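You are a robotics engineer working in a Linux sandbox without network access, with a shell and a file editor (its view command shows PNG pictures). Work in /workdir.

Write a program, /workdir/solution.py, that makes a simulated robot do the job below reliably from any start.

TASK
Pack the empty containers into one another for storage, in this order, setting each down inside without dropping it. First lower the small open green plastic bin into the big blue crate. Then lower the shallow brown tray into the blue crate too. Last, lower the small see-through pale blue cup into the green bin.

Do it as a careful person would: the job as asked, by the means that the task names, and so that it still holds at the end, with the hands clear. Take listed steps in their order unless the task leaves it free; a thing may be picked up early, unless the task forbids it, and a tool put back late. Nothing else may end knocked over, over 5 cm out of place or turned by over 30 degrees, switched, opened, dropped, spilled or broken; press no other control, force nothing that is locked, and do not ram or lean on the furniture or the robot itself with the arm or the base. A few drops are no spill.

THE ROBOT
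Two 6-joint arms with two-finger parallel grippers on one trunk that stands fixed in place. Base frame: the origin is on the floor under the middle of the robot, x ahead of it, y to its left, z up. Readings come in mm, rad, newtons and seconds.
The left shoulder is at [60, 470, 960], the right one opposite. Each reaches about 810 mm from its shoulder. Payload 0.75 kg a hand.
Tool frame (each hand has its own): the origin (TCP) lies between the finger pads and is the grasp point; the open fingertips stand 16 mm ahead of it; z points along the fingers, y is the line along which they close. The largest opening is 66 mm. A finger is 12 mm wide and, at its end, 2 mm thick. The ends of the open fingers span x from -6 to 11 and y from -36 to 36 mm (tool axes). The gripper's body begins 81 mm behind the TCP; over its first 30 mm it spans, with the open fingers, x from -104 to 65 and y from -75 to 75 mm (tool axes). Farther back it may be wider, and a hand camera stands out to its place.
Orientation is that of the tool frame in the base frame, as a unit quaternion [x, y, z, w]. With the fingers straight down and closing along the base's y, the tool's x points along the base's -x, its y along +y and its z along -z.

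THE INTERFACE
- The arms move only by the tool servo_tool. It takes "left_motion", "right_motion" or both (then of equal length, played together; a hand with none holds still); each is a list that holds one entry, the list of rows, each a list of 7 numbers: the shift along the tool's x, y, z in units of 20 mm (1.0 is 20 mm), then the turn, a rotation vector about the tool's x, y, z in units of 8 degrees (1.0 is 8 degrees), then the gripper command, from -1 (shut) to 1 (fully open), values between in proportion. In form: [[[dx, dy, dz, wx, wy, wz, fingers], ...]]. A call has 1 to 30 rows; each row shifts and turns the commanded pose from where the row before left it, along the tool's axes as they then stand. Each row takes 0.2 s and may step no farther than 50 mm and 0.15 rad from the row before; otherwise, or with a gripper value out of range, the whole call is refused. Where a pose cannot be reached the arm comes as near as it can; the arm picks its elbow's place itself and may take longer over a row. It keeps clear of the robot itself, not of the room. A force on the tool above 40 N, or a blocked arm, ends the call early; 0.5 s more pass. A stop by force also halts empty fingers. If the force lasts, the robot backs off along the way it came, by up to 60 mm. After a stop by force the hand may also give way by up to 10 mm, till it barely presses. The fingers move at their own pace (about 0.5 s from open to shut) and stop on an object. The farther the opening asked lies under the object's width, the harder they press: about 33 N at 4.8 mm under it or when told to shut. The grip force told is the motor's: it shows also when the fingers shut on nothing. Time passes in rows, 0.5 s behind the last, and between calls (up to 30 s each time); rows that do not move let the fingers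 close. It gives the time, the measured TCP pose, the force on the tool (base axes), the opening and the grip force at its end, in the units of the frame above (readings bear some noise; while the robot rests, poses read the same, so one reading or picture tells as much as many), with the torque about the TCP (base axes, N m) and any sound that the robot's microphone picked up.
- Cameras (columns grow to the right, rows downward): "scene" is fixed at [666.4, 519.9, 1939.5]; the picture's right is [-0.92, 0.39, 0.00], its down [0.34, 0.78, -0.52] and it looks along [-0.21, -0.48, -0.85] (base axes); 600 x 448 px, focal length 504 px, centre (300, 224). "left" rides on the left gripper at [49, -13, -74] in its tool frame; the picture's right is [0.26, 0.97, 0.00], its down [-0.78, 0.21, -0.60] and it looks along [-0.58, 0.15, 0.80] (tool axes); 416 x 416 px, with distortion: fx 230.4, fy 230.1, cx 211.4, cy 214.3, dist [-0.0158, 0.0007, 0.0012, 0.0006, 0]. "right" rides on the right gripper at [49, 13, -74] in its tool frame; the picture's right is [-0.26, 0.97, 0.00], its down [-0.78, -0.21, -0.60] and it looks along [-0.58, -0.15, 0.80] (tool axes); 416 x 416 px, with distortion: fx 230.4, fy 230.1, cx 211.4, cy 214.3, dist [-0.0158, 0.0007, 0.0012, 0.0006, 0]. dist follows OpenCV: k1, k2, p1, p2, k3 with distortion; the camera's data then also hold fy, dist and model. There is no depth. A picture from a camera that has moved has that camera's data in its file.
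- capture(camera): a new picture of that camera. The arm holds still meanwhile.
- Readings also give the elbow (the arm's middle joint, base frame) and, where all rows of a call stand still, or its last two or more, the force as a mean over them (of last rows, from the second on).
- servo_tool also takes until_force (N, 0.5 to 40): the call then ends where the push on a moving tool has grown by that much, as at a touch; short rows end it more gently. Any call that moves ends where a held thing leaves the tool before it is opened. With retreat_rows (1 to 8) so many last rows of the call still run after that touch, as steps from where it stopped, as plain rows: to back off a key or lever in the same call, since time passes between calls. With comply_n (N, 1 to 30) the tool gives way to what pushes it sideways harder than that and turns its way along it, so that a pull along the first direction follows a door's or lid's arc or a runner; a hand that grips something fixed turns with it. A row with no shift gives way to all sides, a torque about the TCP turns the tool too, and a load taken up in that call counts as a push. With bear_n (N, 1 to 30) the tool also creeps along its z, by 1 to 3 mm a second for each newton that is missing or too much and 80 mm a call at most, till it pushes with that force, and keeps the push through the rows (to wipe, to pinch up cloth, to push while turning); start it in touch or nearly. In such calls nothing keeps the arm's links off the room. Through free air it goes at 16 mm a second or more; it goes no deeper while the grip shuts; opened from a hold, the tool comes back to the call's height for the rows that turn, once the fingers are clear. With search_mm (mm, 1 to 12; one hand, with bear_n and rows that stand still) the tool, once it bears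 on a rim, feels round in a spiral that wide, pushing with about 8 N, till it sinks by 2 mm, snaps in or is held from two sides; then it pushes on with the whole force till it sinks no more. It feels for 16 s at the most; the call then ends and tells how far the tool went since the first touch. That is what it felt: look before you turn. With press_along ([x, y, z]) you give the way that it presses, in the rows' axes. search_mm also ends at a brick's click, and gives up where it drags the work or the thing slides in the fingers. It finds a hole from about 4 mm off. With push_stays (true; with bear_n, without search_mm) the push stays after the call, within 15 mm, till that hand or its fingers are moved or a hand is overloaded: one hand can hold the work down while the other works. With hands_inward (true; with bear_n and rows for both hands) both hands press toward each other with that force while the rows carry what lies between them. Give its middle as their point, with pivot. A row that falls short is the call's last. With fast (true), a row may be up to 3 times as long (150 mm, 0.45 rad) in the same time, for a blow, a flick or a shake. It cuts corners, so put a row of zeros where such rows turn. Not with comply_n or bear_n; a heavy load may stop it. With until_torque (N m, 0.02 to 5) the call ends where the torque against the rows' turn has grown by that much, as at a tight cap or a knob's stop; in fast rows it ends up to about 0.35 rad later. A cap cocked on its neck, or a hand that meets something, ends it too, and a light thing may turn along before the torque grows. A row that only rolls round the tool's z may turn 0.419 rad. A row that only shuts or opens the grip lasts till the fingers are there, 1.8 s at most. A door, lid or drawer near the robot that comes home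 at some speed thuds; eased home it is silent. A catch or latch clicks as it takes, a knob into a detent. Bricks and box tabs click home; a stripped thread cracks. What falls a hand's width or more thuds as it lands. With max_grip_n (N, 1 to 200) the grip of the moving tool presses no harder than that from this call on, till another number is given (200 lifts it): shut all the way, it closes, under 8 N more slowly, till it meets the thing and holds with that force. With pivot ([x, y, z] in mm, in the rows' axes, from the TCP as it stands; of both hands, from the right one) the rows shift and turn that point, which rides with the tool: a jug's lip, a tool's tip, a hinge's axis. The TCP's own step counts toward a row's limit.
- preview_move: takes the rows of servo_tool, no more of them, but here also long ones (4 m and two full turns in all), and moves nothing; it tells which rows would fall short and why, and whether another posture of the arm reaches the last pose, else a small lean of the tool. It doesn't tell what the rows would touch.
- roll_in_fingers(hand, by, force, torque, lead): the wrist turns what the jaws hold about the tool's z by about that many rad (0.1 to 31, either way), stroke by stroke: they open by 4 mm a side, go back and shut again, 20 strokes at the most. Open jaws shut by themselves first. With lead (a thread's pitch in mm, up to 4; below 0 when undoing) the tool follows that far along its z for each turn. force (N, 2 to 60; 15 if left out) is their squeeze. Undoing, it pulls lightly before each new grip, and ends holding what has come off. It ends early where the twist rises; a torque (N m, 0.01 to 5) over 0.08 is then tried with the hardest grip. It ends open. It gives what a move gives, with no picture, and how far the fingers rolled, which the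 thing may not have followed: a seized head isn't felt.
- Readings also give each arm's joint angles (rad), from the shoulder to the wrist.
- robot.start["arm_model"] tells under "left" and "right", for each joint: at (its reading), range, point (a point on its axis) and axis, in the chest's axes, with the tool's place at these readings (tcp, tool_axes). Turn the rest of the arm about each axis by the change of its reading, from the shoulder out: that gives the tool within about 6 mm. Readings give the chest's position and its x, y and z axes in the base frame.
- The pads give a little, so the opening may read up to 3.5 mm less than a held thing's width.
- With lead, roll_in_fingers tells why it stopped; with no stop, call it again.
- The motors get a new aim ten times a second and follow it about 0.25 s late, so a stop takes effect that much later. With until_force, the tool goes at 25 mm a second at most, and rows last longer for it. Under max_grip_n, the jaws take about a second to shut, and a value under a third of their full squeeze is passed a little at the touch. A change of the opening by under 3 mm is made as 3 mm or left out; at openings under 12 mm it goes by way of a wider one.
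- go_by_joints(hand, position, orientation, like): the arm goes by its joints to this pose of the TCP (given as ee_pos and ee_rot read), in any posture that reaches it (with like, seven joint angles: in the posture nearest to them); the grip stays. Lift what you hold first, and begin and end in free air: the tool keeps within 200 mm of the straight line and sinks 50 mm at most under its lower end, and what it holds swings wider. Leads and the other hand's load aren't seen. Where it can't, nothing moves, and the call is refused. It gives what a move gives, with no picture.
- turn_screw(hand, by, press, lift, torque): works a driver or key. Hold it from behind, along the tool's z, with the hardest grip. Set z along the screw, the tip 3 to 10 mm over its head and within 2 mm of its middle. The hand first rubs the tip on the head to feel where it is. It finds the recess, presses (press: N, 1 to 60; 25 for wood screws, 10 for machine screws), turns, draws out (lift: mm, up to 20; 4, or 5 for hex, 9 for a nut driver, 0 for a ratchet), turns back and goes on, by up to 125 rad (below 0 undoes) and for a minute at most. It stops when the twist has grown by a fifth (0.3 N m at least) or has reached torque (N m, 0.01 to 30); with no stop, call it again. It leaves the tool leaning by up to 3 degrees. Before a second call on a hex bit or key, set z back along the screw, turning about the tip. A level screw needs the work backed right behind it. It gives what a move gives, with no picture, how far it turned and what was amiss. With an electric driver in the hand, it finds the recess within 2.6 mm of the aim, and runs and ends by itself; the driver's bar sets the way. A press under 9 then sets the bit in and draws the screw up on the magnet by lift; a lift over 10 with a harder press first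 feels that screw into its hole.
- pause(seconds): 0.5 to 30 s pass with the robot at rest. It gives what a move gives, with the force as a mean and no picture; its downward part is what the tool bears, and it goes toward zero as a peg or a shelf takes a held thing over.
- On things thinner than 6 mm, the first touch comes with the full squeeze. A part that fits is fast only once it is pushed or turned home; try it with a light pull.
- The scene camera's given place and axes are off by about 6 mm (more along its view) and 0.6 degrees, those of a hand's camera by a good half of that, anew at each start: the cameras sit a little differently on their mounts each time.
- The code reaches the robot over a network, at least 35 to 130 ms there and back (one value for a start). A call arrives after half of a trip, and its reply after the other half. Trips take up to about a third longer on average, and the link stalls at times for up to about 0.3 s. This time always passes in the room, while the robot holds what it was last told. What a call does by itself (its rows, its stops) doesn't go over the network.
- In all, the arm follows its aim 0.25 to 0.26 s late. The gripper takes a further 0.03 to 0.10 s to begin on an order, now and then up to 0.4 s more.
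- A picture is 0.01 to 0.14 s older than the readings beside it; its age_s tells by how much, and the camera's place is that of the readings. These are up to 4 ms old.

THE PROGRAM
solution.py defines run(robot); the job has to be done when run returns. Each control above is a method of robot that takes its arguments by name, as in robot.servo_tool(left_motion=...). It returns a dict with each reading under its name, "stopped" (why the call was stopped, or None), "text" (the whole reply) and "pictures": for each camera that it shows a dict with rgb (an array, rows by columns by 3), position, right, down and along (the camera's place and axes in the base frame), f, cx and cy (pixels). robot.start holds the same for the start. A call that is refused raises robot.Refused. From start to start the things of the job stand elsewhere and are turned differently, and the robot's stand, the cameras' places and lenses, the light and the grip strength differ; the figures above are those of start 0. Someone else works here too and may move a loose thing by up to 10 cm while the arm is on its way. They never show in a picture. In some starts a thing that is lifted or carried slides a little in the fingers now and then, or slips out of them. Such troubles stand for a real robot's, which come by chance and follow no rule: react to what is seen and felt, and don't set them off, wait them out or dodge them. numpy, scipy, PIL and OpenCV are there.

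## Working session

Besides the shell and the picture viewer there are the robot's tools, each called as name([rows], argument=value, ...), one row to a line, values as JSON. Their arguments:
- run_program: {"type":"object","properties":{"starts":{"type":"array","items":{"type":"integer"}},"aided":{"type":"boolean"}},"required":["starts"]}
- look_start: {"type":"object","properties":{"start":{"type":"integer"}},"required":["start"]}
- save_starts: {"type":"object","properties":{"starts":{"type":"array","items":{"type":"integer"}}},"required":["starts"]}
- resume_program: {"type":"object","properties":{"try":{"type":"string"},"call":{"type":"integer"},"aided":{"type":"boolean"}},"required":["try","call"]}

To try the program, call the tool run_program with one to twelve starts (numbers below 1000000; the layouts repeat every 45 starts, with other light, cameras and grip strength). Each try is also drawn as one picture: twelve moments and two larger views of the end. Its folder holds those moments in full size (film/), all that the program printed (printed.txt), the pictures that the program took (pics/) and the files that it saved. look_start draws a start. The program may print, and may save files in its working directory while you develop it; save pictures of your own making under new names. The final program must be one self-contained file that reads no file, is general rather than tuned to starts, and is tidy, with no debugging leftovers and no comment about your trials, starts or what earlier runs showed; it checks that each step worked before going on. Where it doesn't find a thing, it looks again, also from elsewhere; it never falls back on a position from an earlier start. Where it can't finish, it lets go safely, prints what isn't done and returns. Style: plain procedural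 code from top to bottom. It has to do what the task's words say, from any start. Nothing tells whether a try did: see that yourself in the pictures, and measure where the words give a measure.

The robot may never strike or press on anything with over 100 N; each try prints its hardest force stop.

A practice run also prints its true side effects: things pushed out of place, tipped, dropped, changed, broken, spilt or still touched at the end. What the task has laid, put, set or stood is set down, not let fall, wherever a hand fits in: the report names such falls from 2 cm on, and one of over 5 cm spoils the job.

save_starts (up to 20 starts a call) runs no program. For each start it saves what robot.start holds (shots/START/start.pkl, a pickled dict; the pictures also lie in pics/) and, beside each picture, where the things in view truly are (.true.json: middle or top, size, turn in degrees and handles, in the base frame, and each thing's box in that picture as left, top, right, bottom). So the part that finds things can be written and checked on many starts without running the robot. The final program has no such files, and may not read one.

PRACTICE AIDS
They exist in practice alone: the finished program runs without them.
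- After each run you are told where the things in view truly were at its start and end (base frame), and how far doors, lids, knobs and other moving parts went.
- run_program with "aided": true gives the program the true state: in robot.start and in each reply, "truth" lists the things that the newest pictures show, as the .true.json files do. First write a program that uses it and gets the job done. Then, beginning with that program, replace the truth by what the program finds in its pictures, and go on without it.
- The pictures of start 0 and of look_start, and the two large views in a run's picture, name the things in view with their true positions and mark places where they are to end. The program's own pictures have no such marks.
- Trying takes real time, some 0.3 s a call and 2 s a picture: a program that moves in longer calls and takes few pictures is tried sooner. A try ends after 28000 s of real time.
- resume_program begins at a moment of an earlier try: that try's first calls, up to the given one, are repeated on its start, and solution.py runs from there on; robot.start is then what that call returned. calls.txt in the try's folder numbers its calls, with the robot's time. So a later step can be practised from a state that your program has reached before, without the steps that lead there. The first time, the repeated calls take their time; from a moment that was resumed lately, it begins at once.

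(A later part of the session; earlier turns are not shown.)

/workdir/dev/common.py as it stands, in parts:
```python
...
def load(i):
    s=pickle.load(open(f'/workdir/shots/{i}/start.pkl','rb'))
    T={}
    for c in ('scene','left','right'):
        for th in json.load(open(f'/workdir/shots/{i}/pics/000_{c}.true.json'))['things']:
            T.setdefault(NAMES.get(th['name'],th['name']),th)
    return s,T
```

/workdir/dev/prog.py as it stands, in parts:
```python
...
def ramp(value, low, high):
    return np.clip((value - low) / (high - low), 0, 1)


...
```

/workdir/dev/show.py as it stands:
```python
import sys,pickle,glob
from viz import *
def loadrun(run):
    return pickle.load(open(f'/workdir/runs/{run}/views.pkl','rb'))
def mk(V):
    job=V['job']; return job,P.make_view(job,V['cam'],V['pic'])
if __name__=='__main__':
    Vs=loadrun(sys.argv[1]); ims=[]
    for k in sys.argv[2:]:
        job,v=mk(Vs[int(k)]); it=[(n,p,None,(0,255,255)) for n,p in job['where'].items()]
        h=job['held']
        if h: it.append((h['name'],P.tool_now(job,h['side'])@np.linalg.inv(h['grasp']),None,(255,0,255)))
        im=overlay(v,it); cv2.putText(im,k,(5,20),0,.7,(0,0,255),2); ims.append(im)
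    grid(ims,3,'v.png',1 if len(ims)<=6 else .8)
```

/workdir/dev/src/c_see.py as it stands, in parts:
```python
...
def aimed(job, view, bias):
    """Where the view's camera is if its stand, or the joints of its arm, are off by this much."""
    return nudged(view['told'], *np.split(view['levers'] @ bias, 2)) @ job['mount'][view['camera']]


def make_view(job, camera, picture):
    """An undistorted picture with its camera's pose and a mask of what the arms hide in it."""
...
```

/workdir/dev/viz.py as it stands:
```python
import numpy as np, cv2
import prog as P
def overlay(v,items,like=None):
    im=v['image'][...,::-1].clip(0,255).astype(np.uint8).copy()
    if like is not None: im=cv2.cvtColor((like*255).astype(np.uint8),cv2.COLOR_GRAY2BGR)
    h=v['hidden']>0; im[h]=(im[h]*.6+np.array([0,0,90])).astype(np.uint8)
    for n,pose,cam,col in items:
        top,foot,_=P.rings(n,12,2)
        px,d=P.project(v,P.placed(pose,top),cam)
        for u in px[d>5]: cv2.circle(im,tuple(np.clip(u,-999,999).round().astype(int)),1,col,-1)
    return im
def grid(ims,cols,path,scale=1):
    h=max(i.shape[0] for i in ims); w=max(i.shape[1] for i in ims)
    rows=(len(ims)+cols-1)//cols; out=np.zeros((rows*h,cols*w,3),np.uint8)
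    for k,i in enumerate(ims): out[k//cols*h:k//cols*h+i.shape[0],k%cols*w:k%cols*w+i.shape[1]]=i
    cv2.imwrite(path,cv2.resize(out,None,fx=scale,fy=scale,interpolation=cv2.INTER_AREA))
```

```bash
cd /workdir/dev; cat > t16.py <<'E'
from show import *
import glob
np.set_printoptions(precision=1,suppress=True,linewidth=200)
for d in sorted(glob.glob('/workdir/runs/012*')+glob.glob('/workdir/runs/011*')):
    Vs=loadrun(d.split('/')[-1]); done=set()
    for k,V in enumerate(Vs[:14]):
        if V['cam']!='scene' and Vs[k+1]['cam']=='scene' and Vs[k-1]['cam']==V['cam'] and V['cam'] not in done:
            side=V['cam']; done.add(side)
            s=pickle.load(open(f"/workdir/shots/{d.split('start')[1]}/start.pkl",'rb')); job,v=mk(V); vs=[P.make_view(job,side,s['pictures'][side]),mk(Vs[k-1])[1],v]
            view=dict(vs[0],image=np.max([w['image'] for w in vs],0),hidden=0*v['hidden']); cam=P.aimed(job,view,job['bias'][side]); b=view['image'].max(-1); o=''
            for like in (P.ramp(b,115,65),-np.log(b+10),P.ramp(b,160,70),P.ramp(b,200,60)*1.5):
                r=P.fit(dict(job,doubt={side:np.zeros((6,6))}),view,'fingers',like,cam@np.linalg.inv(job['mount'][side]),(5,5,5,.006,.006,.006),(10,6,3,2,1),cam)
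                o+=f" | {r['share']:.2f} {(np.linalg.inv(job['told_mount'][side])@np.linalg.inv(r['pose'])@cam)[:3,3]}"
            print(d.split('start')[1],side[0],' '.join(o.split()))
E
python3 t16.py
```

```text
2 l | 0.92 [-0.2 1.5 6.5] | 1.00 [-0.2 1.5 6.5] | 1.00 [-0.2 1.5 6.5] | 1.00 [-0.2 1.5 6.5]
2 r | 0.96 [ 1.6 -0. 12.1] | 0.81 [ 1.6 -0. 12.1] | 0.83 [ 1.6 0. 12.1] | 0.85 [ 1.6 0. 12.1]
10 l | 1.00 [-0.6 -0.1 -1.8] | 1.00 [-0.6 -0.1 -1.8] | 1.00 [-0.6 -0.1 -1.8] | 1.00 [-0.6 -0.1 -1.8]
10 r | 0.88 [ 0.2 -1.2 -3.7] | 0.73 [-0. -1.4 -3.2] | 0.75 [-0. -1.4 -3.2] | 0.75 [-0. -1.4 -3.2]
14 l | 1.00 [ 0.9 0.9 -0.9] | 1.00 [ 0.9 0.9 -0.8] | 1.00 [ 0.8 0.9 -0.9] | 1.00 [ 0.8 0.9 -0.9]
14 r | 1.00 [-0.3 -2.8 -1.5] | 0.88 [-0.4 -2.9 -1.5] | 0.85 [-0.4 -2.9 -1.4] | 0.94 [-0.3 -2.9 -1.5]
18 l | 1.00 [-1.5 1.5 0. ] | 1.00 [-1.5 1.5 0. ] | 1.00 [-1.5 1.5 0. ] | 1.00 [-1.5 1.5 0. ]
18 r | 0.94 [-5.4 -0.3 3.4] | 0.88 [-5.4 -0.4 3.4] | 0.88 [-5.4 -0.4 3.4] | 0.88 [-5.4 -0.4 3.4]
23 l | 1.00 [ 2.1 -0.4 -0.5] | 1.00 [ 2.1 -0.4 -0.5] | 1.00 [ 2.1 -0.4 -0.5] | 1.00 [ 2.1 -0.4 -0.5]
23 r | 1.00 [ 1.3 1. -5.6] | 1.00 [ 1.3 1. -5.6] | 1.00 [ 1.3 1. -5.6] | 1.00 [ 1.3 1. -5.6]
26 l | 1.00 [-0.6 0.2 -9. ] | 1.00 [-0.6 0.2 -9. ] | 1.00 [-0.6 0.2 -9. ] | 1.00 [-0.6 0.2 -9. ]
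26 r | 0.98 [-2.8 -4.7 2.7] | 0.85 [-2.8 -4.9 2.7] | 0.77 [-2.8 -4.9 2.7] | 0.83 [-2.8 -4.9 2.6]
3 l | 1.00 [ 0.6 -0.9 -2.3] | 1.00 [ 0.6 -0.9 -2.3] | 1.00 [ 0.6 -0.9 -2.3] | 1.00 [ 0.6 -0.9 -2.3]
3 r | 0.62 [ 2.7 -3.8 1.9] | 0.69 [ 2.8 -3.6 1.7] | 0.69 [ 2.7 -3.7 1.7] | 0.69 [ 2.8 -3.6 1.7]
30 l | 1.00 [ 2.5 4.1 -8.5] | 0.94 [ 2.5 4. -8.5] | 0.96 [ 2.5 4.1 -8.4] | 0.96 [ 2.5 4.1 -8.5]
30 r | 1.00 [-0.4 -1.9 -0.6] | 1.00 [-0.4 -1.8 -0.6] | 1.00 [-0.4 -1.8 -0.6] | 1.00 [-0.4 -1.8 -0.6]
4 l | 1.00 [ 0.5 0.7 -5.1] | 1.00 [ 0.5 0.7 -5.1] | 1.00 [ 0.5 0.7 -5.1] | 1.00 [ 0.5 0.7 -5.1]
4 r | 0.96 [-2. -2.1 -5.6] | 0.92 [-2. -2.1 -5.6] | 0.79 [-2.1 -2.2 -5.3] | 0.85 [-2.1 -2.2 -5.4]
```

```bash
cd /workdir/dev; ls; wc -l src/*.py prog.py; cat prog.py | sed -n 1,420p
```

```text
__pycache__
build.sh
col.py
common.py
devsol.py
e1.py
e2.py
e3.py
harness.py
kin.py
lint.py
m0.png
m1.png
m2.png
meas.pkl
o1.txt
o2.txt
prog.py
prog_old.py
reach.py
rp.py
rp.txt
show.py
sm.py
sm.sh
src
src_old
sub.py
t1.py
t10.py
t11.py
t12.py
t13.py
t14.py
t15.py
t16.py
t2.py
t3.py
t4.py
t5.py
t6.py
t7.py
t8.py
t9.py
v.png
v1.py
vis.py
viz.py
xp.py
   171 src/a_head.py
    91 src/b_arm.py
   305 src/c_see.py
   200 src/d_plan.py
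   111 src/e_move.py
   201 src/f_job.py
  1079 prog.py
  2158 total
"""Lower the green bin and the brown tray into the blue crate, then the cup into the bin.

Each thing is found by fitting its outline to the pictures, pinched by one wall, carried over the crate's rim
and lowered till it touches. Lengths are in mm, angles in rad, and poses are 4 x 4 frames in the base's axes.
"""
from functools import cache

import cv2
import numpy as np
from scipy.spatial.transform import Rotation

SIDES = ('left', 'right')
UP = np.array([0.0, 0.0, 1.0])
CUBE = np.array([(x, y, z) for x in (-1, 1) for y in (-1, 1) for z in (-1, 1)], float)

# A thing's frame lies in the middle of its foot. Outlines are (half length, half width, corner radius).
SHAPES = {
    'crate': dict(top=(193, 173, 16), foot=(186, 166, 13), height=160, lip=7, floor=4),
    'bin': dict(top=(83, 68, 14), foot=(80, 65, 11), height=50, lip=7, floor=4),
    'tray': dict(top=(88, 53, 14), foot=(85, 50, 11), height=14, lip=7, floor=4),
    'cup': dict(top=(33, 33, 33), foot=(23, 23, 23), height=58, lip=1, floor=2),
}
GOES_INTO = {'bin': 'crate', 'tray': 'crate', 'cup': 'bin'}
MAY_HOLD = {'crate': (), 'bin': ('crate',), 'tray': ('crate',), 'cup': ('bin', 'tray', 'crate')}
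WORKTOP = 912.0
CEILING = 1430.0

SHOULDER = {'left': np.array([60.0, 470.0, 960.0]), 'right': np.array([60.0, -470.0, 960.0])}
UPPER_ARM, FOREARM, HAND = 305.9, 300.0, 199.7
REACH = 599.0
WIDE_OPEN = 66.0
FINGER_TIP = np.array([(-6.3, 33, -12), (-1.5, 33, 16), (8.8, 33, 16), (15.5, 41.5, -12)])

# How far the scene camera's pose and the joints' readings may be off, and how much the latter changes between looks.
STAND_DOUBT = (6, 6, 6, 0.01, 0.01, 0.01)
JOINT_DOUBT = (0.02, 0.02, 0.02, 0.045, 0.045, 0.045)
JOINT_DRIFT = (0.003, 0.003, 0.003, 0.008, 0.008, 0.008)

# A pinch has the TCP this far in from the rim's edge and this high over the foot, and leans as the wall does.
# The margin is the room that the thing should have round it where it is set down.
PINCH = {
    'bin': dict(inset=4, height=35, lean=0.0, opening=40, margin=40),
    'tray': dict(inset=4, height=22, lean=0.0, opening=32, margin=40),
    'cup': dict(inset=1, height=50, lean=0.16, opening=36, margin=30),
}
RELEASE = 22.0
EMPTY_GAP = 1.0
STRAIGHT = 35.0
PLACE_STEPS = (0, 2, 2, 25, 25, 0.3)
TOO_COSTLY = 200.0
TRIES = 7


# ---------------------------------------------------------------- geometry

def frame(position=(0, 0, 0), turn=(0, 0, 0)):
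    """Frames from positions and rotation vectors."""
    position, turn = np.broadcast_arrays(np.asarray(position, float), np.asarray(turn, float))
    result = np.zeros(position.shape[:-1] + (4, 4))
    result[..., :3, :3] = Rotation.from_rotvec(turn.reshape(-1, 3).copy()).as_matrix().reshape(turn.shape + (3,))
    result[..., :3, 3] = position
    result[..., 3, 3] = 1
    return result


def vectors(x, y, z):
    return np.stack(np.broadcast_arrays(x, y, z), -1).astype(float)


def standing(x, y, z, yaw):
    return frame(vectors(x, y, z), vectors(0, 0, yaw))


def placed(pose, points):
    return points @ np.swapaxes(pose[..., :3, :3], -1, -2) + pose[..., None, :3, 3]


def nudged(pose, shift=(0, 0, 0), turn=(0, 0, 0)):
    """The pose shifted, and turned about its own origin, along the base's axes."""
    result = frame(turn=turn) @ pose
    result[..., :3, 3] = pose[..., :3, 3]
    return frame(shift) @ result


def raised(pose, height):
    return nudged(pose, height * UP)


def turn_of(matrix):
    return Rotation.from_matrix(matrix[:3, :3]).as_rotvec()


def unit(vector):
    return vector / (np.linalg.norm(vector, axis=-1, keepdims=True) + 1e-9)


def ramp(value, low, high):
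    return np.clip((value - low) / (high - low), 0, 1)


def ring(outline, z, per_side, per_corner):
    """Points round a rounded rectangle at height z, and their outward normals."""
    a, b, radius = outline
    if a == radius:
        angle = np.linspace(0, 2 * np.pi, 4 * per_side, endpoint=False)
        normal = vectors(np.cos(angle), np.sin(angle), 0)
        return normal * radius + z * UP, normal
    angle = np.r_[np.zeros(per_side), np.linspace(0, np.pi / 2, per_corner + 2)[1:-1]]
    along = np.r_[np.linspace(-1, 1, per_side), np.ones(per_corner)]
    normal = vectors(np.cos(angle), np.sin(angle), 0)
    points, normals = [], []
    for quarter, (out, half) in enumerate([(a, b), (b, a)] * 2):
        turn = standing(0, 0, 0, quarter * np.pi / 2)
        points.append(placed(turn, vectors(out - radius, along * (half - radius), z) + radius * normal))
        normals.append(placed(turn, normal))
    return np.vstack(points), np.vstack(normals)


@cache
def rings(name, per_side, per_corner):
    shape = SHAPES[name]
    top, normal = ring(shape['top'], shape['height'], per_side, per_corner)
    return top, ring(shape['foot'], 0, per_side, per_corner)[0], normal


def skeleton(name):
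    return np.vstack(rings(name, 8, 1)[:2])


def corner_distance(u, v):
    return np.hypot(np.maximum(u, 0), np.maximum(v, 0)) + np.minimum(np.maximum(u, v), 0)


def beyond(outline, points):
    """How far the points lie outside the outline, seen from above (negative within it)."""
    a, b, radius = outline
    return corner_distance(np.abs(points[..., 0]) - a + radius, np.abs(points[..., 1]) - b + radius) - radius


def inner(name):
    a, b, radius = SHAPES[name]['top']
    lip = SHAPES[name]['lip']
    return a - lip, b - lip, radius - lip


def within(job, name, point):
    """Whether the point lies over that container's opening."""
    pose = job['where'].get(name)
    return pose is not None and beyond(inner(name), placed(np.linalg.inv(pose), point[None]))[0] < 0


def floor_height(job, name):
    return job['where'][name][2, 3] + SHAPES[name]['floor']


def support_height(job, name, point):
    for container in MAY_HOLD[name]:
        if within(job, container, point):
            return floor_height(job, container)
    return WORKTOP


def packed(job, name):
    pose = job['where'].get(name)
    return pose is not None and within(job, GOES_INTO[name], pose[:3, 3])


def difference(name, one, other):
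    """How far the rim of a thing lies, at the worst, from where it lies in the other pose."""
    top = rings(name, 5, 1)[0]
    return np.abs(beyond(SHAPES[name]['top'], placed(np.linalg.inv(one) @ other, top))).max()


# ---------------------------------------------------------------- the arms' shape and reach

def edges(x, y, z, spacing=20):
    """Points along the edges of a box."""
    lines = [np.linspace(low, high, int(np.ceil((high - low) / spacing)) + 1) for low, high in (x, y, z)]
    points = np.stack(np.meshgrid(*lines), -1).reshape(-1, 3)
    return points[np.sum([np.isin(points[:, i], limits) for i, limits in enumerate((x, y, z))], 0) >= 2]


def finger(sign, gap, margin=0):
    return np.array([(across * (width + margin), sign * (gap / 2 + out), z)
                     for z, width, thick in ((15 + margin, 9, 2), (-15, 20, 15), (-35, 26, 22), (-58, 32, 28))
                     for across in (-1, 1) for out in (-margin, thick + margin)], float)


@cache
def hand_parts(side):
    """The rail, the two cameras and the motor of a gripper, in its tool frame."""
    lens = 13 if side == 'right' else -13
    return [edges((-20, 20), (-76, 76), (-100, -72)), edges((33, 63), (lens - 13, lens + 13), (-90, -66), 30),
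            edges((-110, -58), (-22, 22), (-138, -95), 26), edges((-42, 33), (-18, 18), (-135, -75), 38)]


def hand_points(side, gap):
    return np.vstack([finger(-1, gap), finger(1, gap), *hand_parts(side)])


def joint_levers(side, tool):
    """How the tool shifts (first three rows) and turns for a small turn of each joint."""
    elbow, wrist, _ = posture(side, tool)
    across, forearm = unit(np.cross(UP, wrist - SHOULDER[side])), unit(wrist - elbow)
    axes = np.array([UP, across, across, forearm, unit(np.cross(forearm, tool[:3, 2])), tool[:3, 2]])
    points = np.array([SHOULDER[side], SHOULDER[side], elbow, wrist, wrist, wrist])
    return np.hstack([np.cross(axes, tool[:3, 3] - points), axes]).T


def true_pose(job, side, reading):
    """Where the tool is at this reading, given how far each joint's reading is off."""
    return nudged(reading, *np.split(joint_levers(side, reading) @ job['bias'][side], 2))


def read_pose(job, side, tool):
    reading = tool
    for _ in range(3):
        reading = nudged(tool, *np.split(-joint_levers(side, reading) @ job['bias'][side], 2))
    return reading


def reading_of(reply, side):
    return frame(reply[side + '_ee_pos'], Rotation.from_quat(reply[side + '_ee_rot']).as_rotvec())


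def tool_now(job, side):
    return true_pose(job, side, reading_of(job['reply'], side))


def posture(side, tools):
    """The elbow's and the wrist's places for these tool poses, and the reach that is left (negative if none)."""
    along = tools[..., :3, 2]
    wrist = tools[..., :3, 3] - HAND * along
    out = wrist - SHOULDER[side]
    span = np.linalg.norm(out, axis=-1)
    azimuth = np.arctan2(out[..., 1], out[..., 0])
    bent = np.clip(span, 100, UPPER_ARM + FOREARM - 0.01)
    rise = np.arcsin(out[..., 2] / span) + np.arccos((UPPER_ARM**2 + bent**2 - FOREARM**2) / (2 * UPPER_ARM * bent))
    elbow = SHOULDER[side] + UPPER_ARM * vectors(np.cos(rise) * np.cos(azimuth), np.cos(rise) * np.sin(azimuth),
                                                 np.sin(rise))
    forearm = unit(wrist - elbow)
    bend = np.arccos(np.clip((along * forearm).sum(-1), -1, 1))
    hinge = unit(np.cross(forearm, along))
    roll = np.arctan2((tools[..., :3, 0] * hinge).sum(-1), (tools[..., :3, 1] * hinge).sum(-1))
    joints = np.min([2.13 - bend, bend - 0.4, 2.4 - np.abs(roll), rise - 0.2], 0)
    return elbow, wrist, np.minimum(REACH - span, 200 * joints)


def leaning(position, heading, tilt):
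    """Tool poses that close across the heading, with the fingers tilted from straight down toward it."""
    return standing(*np.moveaxis(position, -1, 0), heading) @ frame(turn=vectors(0, np.pi - tilt, 0))


def arm_points(side, tools, gap):
    """Points on the fingers (the first 32), the gripper and the forearm, the radius round each, and the reach left."""
    elbow, wrist, slack = posture(side, tools)
    hand = hand_points(side, gap)
    neck = vectors(0, 0, np.array([-150, -175, -200]))
    share = np.linspace(0.08, 0.8, 10)
    forearm = wrist[..., None, :] + share[:, None] * (elbow - wrist)[..., None, :]
    points = np.concatenate([placed(tools, np.vstack([hand, neck])), forearm], -2)
    return points, np.r_[np.zeros(len(hand)), [36] * 3, np.where(share < 0.5, 30, 20)], slack


# ---------------------------------------------------------------- finding things in pictures

def camera_pose(picture):
    axes = Rotation.from_matrix(np.c_[picture['right'], picture['down'], picture['along']])
    return frame(picture['position'], axes.as_rotvec())


def aimed(job, view, bias):
    """Where the view's camera is if its stand, or the joints of its arm, are off by this much."""
    return nudged(view['told'], *np.split(view['levers'] @ bias, 2)) @ job['mount'][view['camera']]


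def make_view(job, camera, picture):
    """An undistorted picture with its camera's pose and a mask of what the arms hide in it."""
    image, focal = picture['rgb'], picture['f']
    if 'dist' in picture:
        lens, ideal = (np.array([[focal, 0, picture['cx']], [0, fy, picture['cy']], [0, 0, 1]])
                       for fy in (picture['fy'], focal))
        maps = cv2.initUndistortRectifyMap(lens, np.array(picture['dist'], float), None, ideal,
                                           image.shape[1::-1], cv2.CV_32FC1)
        image = cv2.remap(image, *maps, cv2.INTER_LINEAR, borderMode=cv2.BORDER_REPLICATE)
    told = camera_pose(picture) @ np.linalg.inv(job['told_mount'][camera])
    view = dict(camera=camera, image=image.astype(np.float32), focal=focal, centre=(picture['cx'], picture['cy']),
                told=told, levers=joint_levers(camera, told) if camera in SIDES else np.eye(6),
                hidden=np.zeros(image.shape[:2], np.float32))
    view['pose'] = aimed(job, view, job['bias'][camera])
    for side in SIDES:
        tool = true_pose(job, side, told) if side == camera else tool_now(job, side)
        for sign in (-1, 1):
            hide(view, placed(tool, finger(sign, job['reply'][side + '_finger_gap'], 3 if side == camera else 10)))
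        if side != camera:
            elbow, wrist, _ = posture(side, tool)
            for part in hand_parts(side):
                hide(view, placed(tool, part), 12)
            for limb in ((SHOULDER[side], elbow), (elbow, wrist), (wrist, placed(tool, -100 * UP[None])[0])):
                hide(view, np.array(limb), 32)
    return view


def project(view, points, pose=None):
    pose = view['pose'] if pose is None else pose
    local = (points - pose[:3, 3]) @ pose[:3, :3]
    return local[..., :2] / np.maximum(local[..., 2:], 1) * view['focal'] + view['centre'], local[..., 2]


def hide(view, points, margin=0):
    pixels, depth = project(view, (points[:, None] + CUBE * margin).reshape(-1, 3))
    if (depth > 3).sum() > 2:
        cv2.fillConvexPoly(view['hidden'], cv2.convexHull(pixels[depth > 3].clip(-9000, 9000).astype(np.int32)), 1)


def sample(image, pixels, outside=0):
    return cv2.remap(image, pixels.astype(np.float32), None, cv2.INTER_LINEAR, borderValue=outside)


def behind_crate(job, name, eye, points):
    """Which points a wall of the crate hides from the eye."""
    if name not in GOES_INTO or 'crate' not in job['where']:
        return np.zeros(points.shape[:-1], bool)
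    back = np.linalg.inv(job['where']['crate'])
    points = placed(back, points)
    ray = placed(back, eye[None])[0] - points
    rim = (SHAPES['crate']['height'] + 8 - points[..., 2]) / np.maximum(ray[..., 2], 1)
    half, step = np.array(SHAPES['crate']['top'][:2]) - 4, ray[..., :2] + 1e-6
    one, other = (-half - points[..., :2]) / step, (half - points[..., :2]) / step
    enter, leave = np.minimum(one, other).max(-1), np.maximum(one, other).min(-1)
    return (enter < leave) & (leave > 0) & (np.where(enter > 0, enter, leave) < np.minimum(rim, 1))


def likeness(view, name):
    """How well each pixel has the colour of that thing, from 0 to 1."""
    red, green, blue = np.moveaxis(cv2.GaussianBlur(view['image'], (0, 0), 0.7), -1, 0)
    total = red + green + blue + 15
    warmth = (red - blue) / total
    if name == 'crate':
        return ramp(-warmth, 0.04, 0.14)
    if name == 'bin':
        return ramp((green - np.maximum(red, blue)) / total, 0.02, 0.08)
    if name == 'tray':
        return ramp((red - green) / total, 0.04, 0.09) * ramp(warmth, 0.06, 0.13) * ramp(total, 560, 460)
    worktop = (total > 250) & (warmth > 0.01) & (warmth < 0.17) & (np.abs(2 * green - red - blue) < 0.06 * total)
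    usual = float(np.percentile(warmth[worktop], 60)) if worktop.sum() > 500 else 0.08
    return ramp(usual - warmth, 0.025, 0.08) * ramp(total, 180, 280) * ramp(warmth, -0.2, -0.13)


def match(job, view, name, like, poses, band):
    """For each pose, the share of the outline that has the thing's colour inside only, and the share in view."""
    top, foot, normal = rings(name, 6, 1)
    points = placed(poses, np.vstack([top - band * normal, foot - band * normal,
                                      top + band * normal, foot + band * normal]))
    pixels, depth = project(view, points)
    unseen = (sample(view['hidden'], pixels, 1) > 0) | (depth < 10)
    unseen |= behind_crate(job, name, view['pose'][:3, 3], points)
    colour = np.where(unseen, 1, sample(like, pixels)).reshape(len(poses), 2, 2, -1).min(2)
    unseen = unseen.reshape(len(poses), 2, 2, -1)
    inside, outside = colour[:, 0], 1 - colour[:, 1]
    seen = ~unseen[:, 0].all(1)
    agreement = (inside * outside - 0.7 * (1 - inside)) * seen
    return agreement.mean(1), (seen & ~unseen[:, 1].any(1)).mean(1)


def candidates(job, view, name, like, near):
    """The few upright poses whose outlines match the picture best."""
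    size = SHAPES[name]['top'][0]
    step = 4 + size / 20
    low, high = ((300, -900), (850, 900)) if near is None else (near[:2, 3] - 140, near[:2, 3] + 140)
    x, y = (grid.ravel() for grid in np.meshgrid(np.arange(low[0], high[0], step), np.arange(low[1], high[1], step)))
    z = WORKTOP + 3 if near is None else near[2, 3]
    middle = ring(np.array(SHAPES[name]['foot']) * 0.6, SHAPES[name]['height'], 2, 0)[0]
    spots = vectors(x, y, z)[:, None] + middle
    pixels, depth = project(view, spots)
    colour = np.hstack([(sample(like, part) * (1 - sample(view['hidden'], part, 1))).sum(1)
                        for part in np.array_split(pixels, 4)]) * (depth > 10).all(1)
    keep = np.flatnonzero(colour > 1.5)
    if not len(keep):
        return []
    yaws = [0.0] if name == 'cup' else np.linspace(0, np.pi, int(2.2 * size / step), endpoint=False)
    poses = standing(x[keep, None], y[keep, None], z, np.array(yaws)).reshape(-1, 4, 4)
    score = np.hstack([match(job, view, name, like, poses[i:i + 3000], step)[0] for i in range(0, len(poses), 3000)])
    best = []
    for index in np.argsort(-score)[:400]:
        if score[index] < max(0.12, 0.7 * score.max()) or len(best) == 4:
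            break
        if all(difference(name, poses[index], other) > 2 * step for other in best):
            best.append(poses[index])
    return best


def visible_edges(name, eye):
    """Points on the edges that show from the eye, their directions, and which lie on the rim's inner side."""
    if name == 'fingers':
        lines = [line for corners in (FINGER_TIP, FINGER_TIP[::-1] * (1, -1, 1)) for line in zip(corners, corners[1:])]
        points = np.vstack([np.linspace(a, b, 10)[1:-1] for a, b in lines])
        return points, np.repeat([unit(a - b) for a, b in lines], 8, 0), np.zeros(len(points), bool)
    top, foot, normal = rings(name, 20, 4)
    tangent = np.cross(UP, normal)
    facing = (unit(eye - foot) * unit(np.cross(tangent, top - foot))).sum(1)
    front = facing > 0
    low = facing > {'cup': 0, 'tray': 1}.get(name, 0.25)
    points, directions = [top[~front], foot[low]], [tangent[~front], tangent[low]]
    if name == 'cup':
        for i in np.flatnonzero(front != np.roll(front, -1)):
            points.append(top[i] + np.linspace(0.1, 0.9, 10)[:, None] * (foot[i] - top[i]))
            directions.append(np.tile(unit(top[i] - foot[i]) * (1 if front[i] else -1), (10, 1)))
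    outer = sum(len(part) for part in points)
    if name != 'cup':
        points.append((top - SHAPES[name]['lip'] * normal)[front])
        directions.append(-tangent[front])
    points = np.vstack(points)
    return points, np.vstack(directions), np.arange(len(points)) >= outer


def find_edges(view, like, pixels, normal, on_lip, radius):
    """Along each normal: the offset of the thing's edge in the picture, and whether there is one."""
    offsets = np.arange(-radius - 3, radius + 3.01, 0.5)
    line = pixels[:, None] + offsets[:, None] * normal[:, None]
```

```bash
cd /workdir/dev; sed -n 420,780p prog.py
```

```text
    line = pixels[:, None] + offsets[:, None] * normal[:, None]
    colour, member = sample(view['image'], line), sample(like, line)
    level = np.cumsum(np.where(on_lip[:, None], 4 * np.log(colour.sum(-1) + 30), member), 1)
    blocked = np.cumsum(sample(view['hidden'], line, 1), 1)
    at = np.arange(6, len(offsets) - 6)
    drop = (level[:, at - 1] - level[:, at - 6] - level[:, at + 5] + level[:, at]) / 5
    drop[on_lip[:, None] & (member[:, at - 3] < 0.5) | (blocked[:, at + 5] > blocked[:, at - 6])] = 0
    best = (drop * np.exp(-0.35 * (offsets[at] / radius) ** 2)).argmax(1)
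    rows, peak = np.arange(len(best)), at[best]
    contrast = unit(colour[rows, peak - 5] - colour[rows, peak + 5])
    weight = np.maximum(((colour[:, :-2] - colour[:, 2:]) * contrast[:, None]).sum(-1), 0) ** 2
    weight *= np.abs(np.arange(1, len(offsets) - 1) - peak[:, None]) <= 4
    return (weight * offsets[1:-1]).sum(1) / (weight.sum(1) + 1e-6), drop[rows, best] > 0.4


def fit(job, view, name, like, pose, spread, reaches=(24, 16, 10, 6, 4, 4), pivot=None):
    """Refine the camera's bias and the thing's pose till the outline lies on the picture's edges.

    spread says how far the thing may be shifted and turned about the pivot, reaches how far off edges are sought.
    """
    bias, doubt = job['bias'][view['camera']], np.linalg.cholesky(job['doubt'][view['camera']] + 1e-12 * np.eye(6))
    pivot = pose if pivot is None else pivot
    offset = np.linalg.inv(pivot) @ pose

    def poses(change):
        """The change is counted in units of how far each may be off."""
        return aimed(job, view, bias + doubt @ change[:6]), pivot @ frame(*np.split(change[6:] * spread, 2)) @ offset

    def shown(change, points):
        camera, thing = poses(change)
        return project(view, placed(thing, points), camera)

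    change = np.zeros(12)
    for reach in reaches:
        camera, thing = poses(change)
        points, direction, on_lip = visible_edges(name, (np.linalg.inv(thing) @ camera)[:3, 3])
        pixels, depth = shown(change, points)
        normal = unit(shown(change, points + direction / 2)[0] - pixels)[:, ::-1] * (-1, 1)
        seen = (depth > 25) & (sample(view['hidden'], pixels[None], 1)[0] == 0)
        seen &= ~behind_crate(job, name, camera[:3, 3], placed(thing, points))
        if seen.sum() < 10:
            return None
        counts = np.where((name == 'fingers') | (points[:, 2] == points[:, 2].max()), 1, 0.25 * (name == 'cup'))
        radius = int(np.clip(reach * view['focal'] / np.median(depth[seen]), 3, 45))
        shift, found = find_edges(view, like, pixels[seen], normal[seen], on_lip[seen], radius)
        if found.sum() < 10:
            return None
        used = np.flatnonzero(seen)[found]
        points, normal, grain = points[used], normal[used], np.maximum(1, 1.2 * view['focal'] / depth[used])
        target = pixels[used] + shift[found, None] * normal
        for _ in range(4):
            miss, *varied = (((shown(change + step, points)[0] - target) * normal).sum(1) / grain
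                             for step in [0, *np.eye(12) / 1000])
            slope = (np.array(varied) - miss).T * 1000
            weight = 0.25 / (1 + (miss / np.maximum(1, radius / grain / 4)) ** 2)
            left_open = np.linalg.inv(slope.T @ (slope * weight[:, None]) + np.eye(12))
            change = change - left_open @ (slope.T @ (weight * miss) + change)
    count = counts[used][np.abs(miss) < 1.5].sum()
    return dict(pose=poses(change)[1], bias=bias + doubt @ change[:6], doubt=doubt @ left_open[:6, :6] @ doubt.T,
                count=count, share=count / max(counts[seen].sum(), 1), strain=np.abs(change).max(),
                vagueness=(np.sqrt(left_open.diagonal()[6:]) * spread)[:2].max())


def evidence(result, least_share=0.6):
    """How strongly a fit speaks for its pose; nought if it doesn't convince."""
    if result is None or result['strain'] > 4 or result['share'] <= least_share:
        return 0
    return result['count'] * (1 - least_share / result['share']) / (1 - least_share)


def upright(job, name, pose):
    x, y, _ = pose[:3, 3]
    return standing(x, y, support_height(job, name, pose[:3, 3]), np.arctan2(pose[1, 0], pose[0, 0]))


def detect(job, view, name):
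    """The best fit of the thing in this view: where it was last seen, else near there, else anywhere."""
    like, known = likeness(view, name), job['where'].get(name)
    if known is not None:
        result = fit(job, view, name, like, upright(job, name, known), (12, 12, 3, 0.004, 0.004, 0.1))
        if evidence(result) > 14 and result['share'] > 0.75 and difference(name, known, result['pose']) < 20:
            return result
    least_share = 0.4 if name == 'crate' else 0.6
    for near in ([] if known is None else [known]) + [None]:
        results = [fit(job, view, name, like, upright(job, name, pose), (100, 100, 3, 0.004, 0.004, 0.6))
                   for pose in candidates(job, view, name, like, near)]
        best = max((result for result in results if result and result['vagueness'] < 20),
                   key=lambda result: evidence(result, least_share), default=None)
        if evidence(best, least_share) > 30:
            return best
    return None


def take_view(job, camera):
    return make_view(job, camera, job['robot'].capture(camera=camera)['pictures'][camera])


def adopt_bias(job, view, result):
    """Take over what a fit tells of the camera's bias. That of an arm may change again as it moves."""
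    camera = view['camera']
    job['bias'][camera] = result['bias']
    job['doubt'][camera] = result['doubt'] + np.diag(JOINT_DRIFT) ** 2 if camera in SIDES else np.zeros((6, 6))
    view['pose'] = aimed(job, view, result['bias'])


def find_mount(job, views):
    """Tell from the open fingers, which stay dark in all of a hand's views, how its camera truly sits."""
    side = views[0]['camera']
    view = dict(views[0], image=np.max([view['image'] for view in views], 0), hidden=0 * views[0]['hidden'])
    camera = aimed(job, view, job['bias'][side])
    result = fit(dict(job, doubt={side: np.zeros((6, 6))}), view, 'fingers', -np.log(view['image'].max(-1) + 10),
                 camera @ np.linalg.inv(job['mount'][side]), (5, 5, 5, 0.006, 0.006, 0.006), (10, 6, 3, 2, 1), camera)
    if evidence(result) > 15:
        job['mount'][side] = np.linalg.inv(result['pose']) @ camera


def observe(job, view, name):
    """Bring the thing's pose up to date from this view. Gives how far it lies from where it was, or None if unseen."""
    result = detect(job, view, name)
    if result is None:
        return None
    known, pose = job['where'].get(name), result['pose']
    moved = np.inf if known is None else difference(name, known, pose)
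    if view['camera'] in SIDES:
        adopt_bias(job, view, result)
    elif moved < 6:
        return moved
    if known is not None and name == 'cup':
        pose[:3, :3] = known[:3, :3]
    elif known is not None:
        pose = min((pose, pose @ standing(0, 0, 0, np.pi)), key=lambda twin: np.abs(twin - known)[:2, :2].sum())
        for other in GOES_INTO:
            if name in MAY_HOLD[other] and other in job['where'] and within(job, name, job['where'][other][:3, 3]):
                job['where'][other] = pose @ np.linalg.inv(known) @ job['where'][other]
    job['where'][name] = pose
    return moved


def check_hold(job, view):
    """See how the held thing sits in the fingers. Gives how far it has slid, or None if it is hidden."""
    held = job['held']
    tool = tool_now(job, held['side'])
    pose = tool @ np.linalg.inv(held['grasp'])
    result = fit(job, view, held['name'], likeness(view, held['name']), pose, (5, 5, 4, 0.08, 0.1, 0.05), pivot=tool)
    if evidence(result) < 22:
        return None
    held['grasp'] = np.linalg.inv(result['pose']) @ tool
    return np.linalg.norm(placed(result['pose'] - pose, skeleton(held['name'])), axis=1).max()


# ---------------------------------------------------------------- choosing grasps, places and ways

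def obstacles(job, name, point):
    """The other things as (name, pose, hollow); a container round that point counts as hollow."""
    return [(other, pose, other in MAY_HOLD[name] and within(job, other, point))
            for other, pose in job['where'].items() if other != name]


def clearance(points, things, radius=0):
    """The least distance from each set of points to these things."""
    least = np.full(points.shape[:-2], 200.0)
    for name, pose, hollow in things:
        local = placed(np.linalg.inv(pose), points)
        aside = -beyond(inner(name), local) if hollow else beyond(SHAPES[name]['top'], local)
        least = np.minimum(least, (corner_distance(aside, local[..., 2] - SHAPES[name]['height']) - radius).min(-1))
    return least


def shortfall(value, wish):
    """A cost that is nought at the wished value, 60 at zero, and rises on steeply below that."""
    return 60 * ramp(value, wish, 0) ** 3 + 8 * np.maximum(-value, 0)


def arm_cost(side, tools, gap, things):
    points, radius, slack = arm_points(side, tools, gap)
    return (shortfall(clearance(points, things, radius), 36) + 0.06 * shortfall(slack, 40) + 6 * np.maximum(-slack, 0)
            + shortfall(CEILING - (points[..., 2] + radius).max(-1), 60))


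def minimise(cost, tries, steps, most, fewest, rounds):
    """Let the best tries wander downhill, each by itself; gives those that are left and their costs, best first."""
    random = np.random.default_rng(0)
    costs = cost(tries)
    for done in np.linspace(0, 1, rounds):
        keep = np.argsort(costs)[:int(most * (fewest / most) ** done)]
        tries, costs = tries[keep], costs[keep]
        size = random.uniform(0, 1 - 0.7 * done, (len(keep), 1)) * (random.uniform(size=tries.shape) < 0.45)
        others = tries + random.normal(size=tries.shape) * size * steps
        other_costs = cost(others)
        better = other_costs < costs
        tries[better], costs[better] = others[better], other_costs[better]
    order = np.argsort(costs)
    return tries[order], costs[order]


def all_grasps(name):
    """Tool poses that pinch a wall, in the thing's frame, by wall, place along it and tilt, with a cost for each."""
    a, b, _ = SHAPES[name]['top']
    walls = 24 if name == 'cup' else 4
    way, offset, tilt = np.meshgrid(np.arange(2 * walls), [0] if name == 'cup' else np.linspace(-1, 1, 7),
                                    np.arange(0, 46, 3), indexing='ij')
    wall, pinch = way // 2, PINCH[name]
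    offset = offset * (np.where(wall % 2, a, b) - 38)
    contact = vectors(np.where(wall % 2, b, a) - pinch['inset'], offset, pinch['height'])
    tools = nudged(leaning(contact, (way % 2 - 0.5) * np.pi, np.radians(tilt)), turn=(0, pinch['lean'], 0))
    tools = standing(0, 0, 0, wall * 2 * np.pi / walls) @ tools
    return tools, 0.06 * np.abs(offset) + 0.1 * tilt + 0.5 * np.maximum(tilt - 33, 0)


def pick_costs(job, side, name, grasps):
    """The cost of taking the thing by each grasp where it stands."""
    pose = job['where'][name]
    tools = pose @ grasps
    points, radius, _ = arm_points(side, tools, PINCH[name]['opening'])
    cost = arm_cost(side, tools, PINCH[name]['opening'], obstacles(job, name, pose[:3, 3]))
    cost += shortfall(clearance(points[..., 32:, :], [(name, pose, False)], radius[32:]), 16)
    if not within(job, 'crate', pose[:3, 3]):
        # Other things may stand close by on the worktop, so the hand should overhang toward the robot only.
        out = np.minimum(beyond(SHAPES[name]['top'], placed(np.linalg.inv(pose), points)),
                         points[..., 0] - pose[0, 3] + 60) + radius
        height = points[..., 2] - radius - WORKTOP
        overhang = np.maximum(np.minimum(out - 10, 110 - height), np.minimum(out - 80, 230 - height))
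        cost += 0.2 * np.maximum(overhang.max(-1), 0)
    return cost


def placing(job, side, name, grasps, grasp_costs):
    """The ways for one arm to set the thing into its container by one of these grasps, roughly searched."""
    container = job['where'][GOES_INTO[name]]
    things = obstacles(job, name, container[:3, 3])
    headings = np.arctan2(-grasps[..., 0, 1], grasps[..., 1, 1])
    tool_to_thing = np.linalg.inv(standing(grasps[..., 0, 3], grasps[..., 1, 3], 0, headings))

    def unpack(tries):
        """A try is a grasp's three indices, then the TCP's place and heading in the container."""
        index = tuple(np.clip(tries[:, :3].round().astype(int), 0, np.array(grasp_costs.shape) - 1).T)
        spot = standing(*tries[:, 3:5].T, SHAPES[GOES_INTO[name]]['floor'], tries[:, 5])
        return grasps[index], container @ spot @ tool_to_thing[index], grasp_costs[index]

    def cost(tries):
        chosen, goals, costs = unpack(tries)
        return (costs + arm_cost(side, goals @ chosen, RELEASE, things)
                + shortfall(clearance(placed(goals, skeleton(name)), things), PINCH[name]['margin']))

    random = np.random.default_rng(0)
    limits = np.r_[inner(GOES_INTO[name])[:2], np.pi]
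    tries = np.c_[random.choice(np.argwhere(grasp_costs <= grasp_costs.min() + 40), 30000),
                  random.uniform(-limits, limits, (30000, 3))]
    chosen, goals, _ = unpack(tries)
    tries = tries[np.argsort(-np.minimum(posture(side, goals @ chosen)[2], -15), kind='stable')[:3000]]
    tries, costs = minimise(cost, tries, PLACE_STEPS, 800, 300, 30)
    return dict(side=side, tries=tries, costs=costs, cost=cost, unpack=unpack)


def best_placing(job, name):
    """The placing of the arm that is better suited, or of the one that holds the thing."""
    held = job['held']
    if held and held['name'] == name:
        return placing(job, held['side'], name, held['grasp'][None, None, None], np.zeros((1, 1, 1)))
    grasps, grasp_costs = all_grasps(name)
    costs = {side: grasp_costs + pick_costs(job, side, name, grasps) for side in SIDES}
    return min((placing(job, side, name, grasps, costs[side]) for side in SIDES if costs[side].min() < TOO_COSTLY),
               key=lambda found: found['costs'][0], default=None)


def choose(job, name):
    """The arm, the grasp and the place for the thing. The bin's place has to leave room for the tray."""
    first, later = best_placing(job, name), None
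    if first is None:
        return None
    if name == 'bin' and 'tray' in job['where'] and not packed(job, 'tray'):
        later = best_placing(dict(job, where={key: job['where'][key] for key in ('crate', 'tray')}), 'tray')

    def cost_of_both(tries):
        standing_bin = [('bin', first['unpack'](tries[:, :6])[1], False)]
        grasps, goals, _ = later['unpack'](tries[:, 6:])
        hand = placed(goals @ grasps, hand_points(later['side'], RELEASE))
        return (first['cost'](tries[:, :6]) + later['cost'](tries[:, 6:]) + shortfall(clearance(hand, standing_bin), 36)
                + shortfall(clearance(placed(goals, skeleton('tray')), standing_bin), PINCH['tray']['margin']))

    if later:
        random = np.random.default_rng(0)
        pairs = np.c_[random.choice(first['tries'], 4000), random.choice(later['tries'], 4000)]
        best = minimise(cost_of_both, pairs, np.tile(PLACE_STEPS, 2), 500, 25, 260)[0][:1, :6]
    else:
        best = minimise(first['cost'], first['tries'], PLACE_STEPS, 300, 25, 100)[0][:1]
    grasps, goals, _ = first['unpack'](best)
    return dict(side=first['side'], grasp=grasps[0], goal=goals[0], cost=first['cost'](best)[0])


def headroom(side, tools, load):
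    """How far the hand and its load lie above the height at which they pass safely over the crate."""
    points = np.vstack([hand_points(side, WIDE_OPEN), load])
    return placed(tools, points)[..., 2].min(-1) - WORKTOP - SHAPES['crate']['height'] - 32


def way_up(job, side, tool, gap, load, things, gaze=None):
    """Poses that lead from here to above the crate's rim: nearly straight up at first, then as the reach allows."""
    def ways(tries):
        """A try holds the slope and the curve of a sideways shift and of a lean."""
        slope, curve = tries[:, None, :4], tries[:, None, 4:]
        rise = -headroom(side, nudged(tool, turn=vectors(*(slope + curve)[:, 0, 2:].T, 0) / 250), load)
        heights = np.linspace(STRAIGHT, np.maximum(rise, STRAIGHT + 5), 7).T
        share = (heights / heights[:, -1:])[..., None]
        aside = np.moveaxis(share * slope + share**2 * curve, -1, 0)
        return nudged(tool, vectors(*aside[:2], heights), vectors(*aside[2:], 0) / 250), np.linalg.norm(aside, axis=0)

    def cost(tries):
        tools, aside = ways(tries)
        costs = arm_cost(side, tools, gap, things)
        if len(load):
            costs += shortfall(clearance(placed(tools, load), things), 30)
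        total = costs.max(1) + costs.mean(1) + 0.5 * aside[:, 0] + 0.0004 * aside[:, -1] ** 2
        if gaze is not None:
            seen = placed(np.linalg.inv(tools[:, 2] @ job['mount'][side]), gaze[None])[:, 0]
            total += np.maximum(np.abs(np.degrees(np.arctan2(-seen[:, 1], seen[:, 2])) - 18) - 6, 0)
        return total

    tries = np.random.default_rng(0).normal(size=(200, 8)) * np.linspace(0, 50, 200)[:, None]
    return [tool, *ways(minimise(cost, tries, 30, 40, 8, 90)[0][:1])[0][0]]


def in_reach(side, tool):
    """The pose, drawn toward the shoulder by as much as the arm falls short of it."""
    for _ in range(3):
        out = posture(side, tool)[1] - SHOULDER[side]
        tool = nudged(tool, -unit(out * (1, 1, 0)) * np.clip(np.linalg.norm(out) - REACH, 0, 40))
    return tool


def way_across(side, start, end, load):
    """Poses that swing the tool round its shoulder from one high pose to another, above the crate's rim."""
    def coordinates(tool):
        out = tool[:3, 3] - SHOULDER[side]
        azimuth = np.arctan2(out[1], out[0])
        axes = standing(0, 0, 0, -azimuth) @ tool
        tilt = unit(np.cross(-UP, axes[:3, 2])) * np.arccos(np.clip(-axes[2, 2], -1, 1))
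        across = (frame(turn=-tilt) @ axes)[:3, 1]
        return np.r_[np.hypot(*out[:2]), azimuth, tool[2, 3], np.arctan2(-across[0], across[1]), tilt]

    def pose(radius, azimuth, z, heading, *tilt):
        tool = nudged(leaning(vectors(radius, 0, z), heading, 0), turn=tilt)
        return standing(*SHOULDER[side][:2], 0, azimuth) @ tool

    first, last = coordinates(start), coordinates(end)
    count = int(np.ceil(np.abs((last - first) * (1, 450, 1, 200, 200, 200, 200)).max() / 25))
    way = [pose(*(first + share * (last - first))) for share in np.linspace(0, 1, count + 1)[1:-1]]
    return [in_reach(side, raised(tool, max(-headroom(side, tool, load), 0))) for tool in way] + [end]


# ---------------------------------------------------------------- moving

class Setback(Exception):
    """A step did not go as it should; the arm is to rise and the thing is to be tried again."""


def servo(job, side, rows):
    command = 2 * job['opening'][side] / WIDE_OPEN - 1
    motion = [[[float(value) for value in (*row, command)] for row in rows]]
    job['reply'] = job['robot'].servo_tool(**{side + '_motion': motion})
    return job['reply']['stopped']
```

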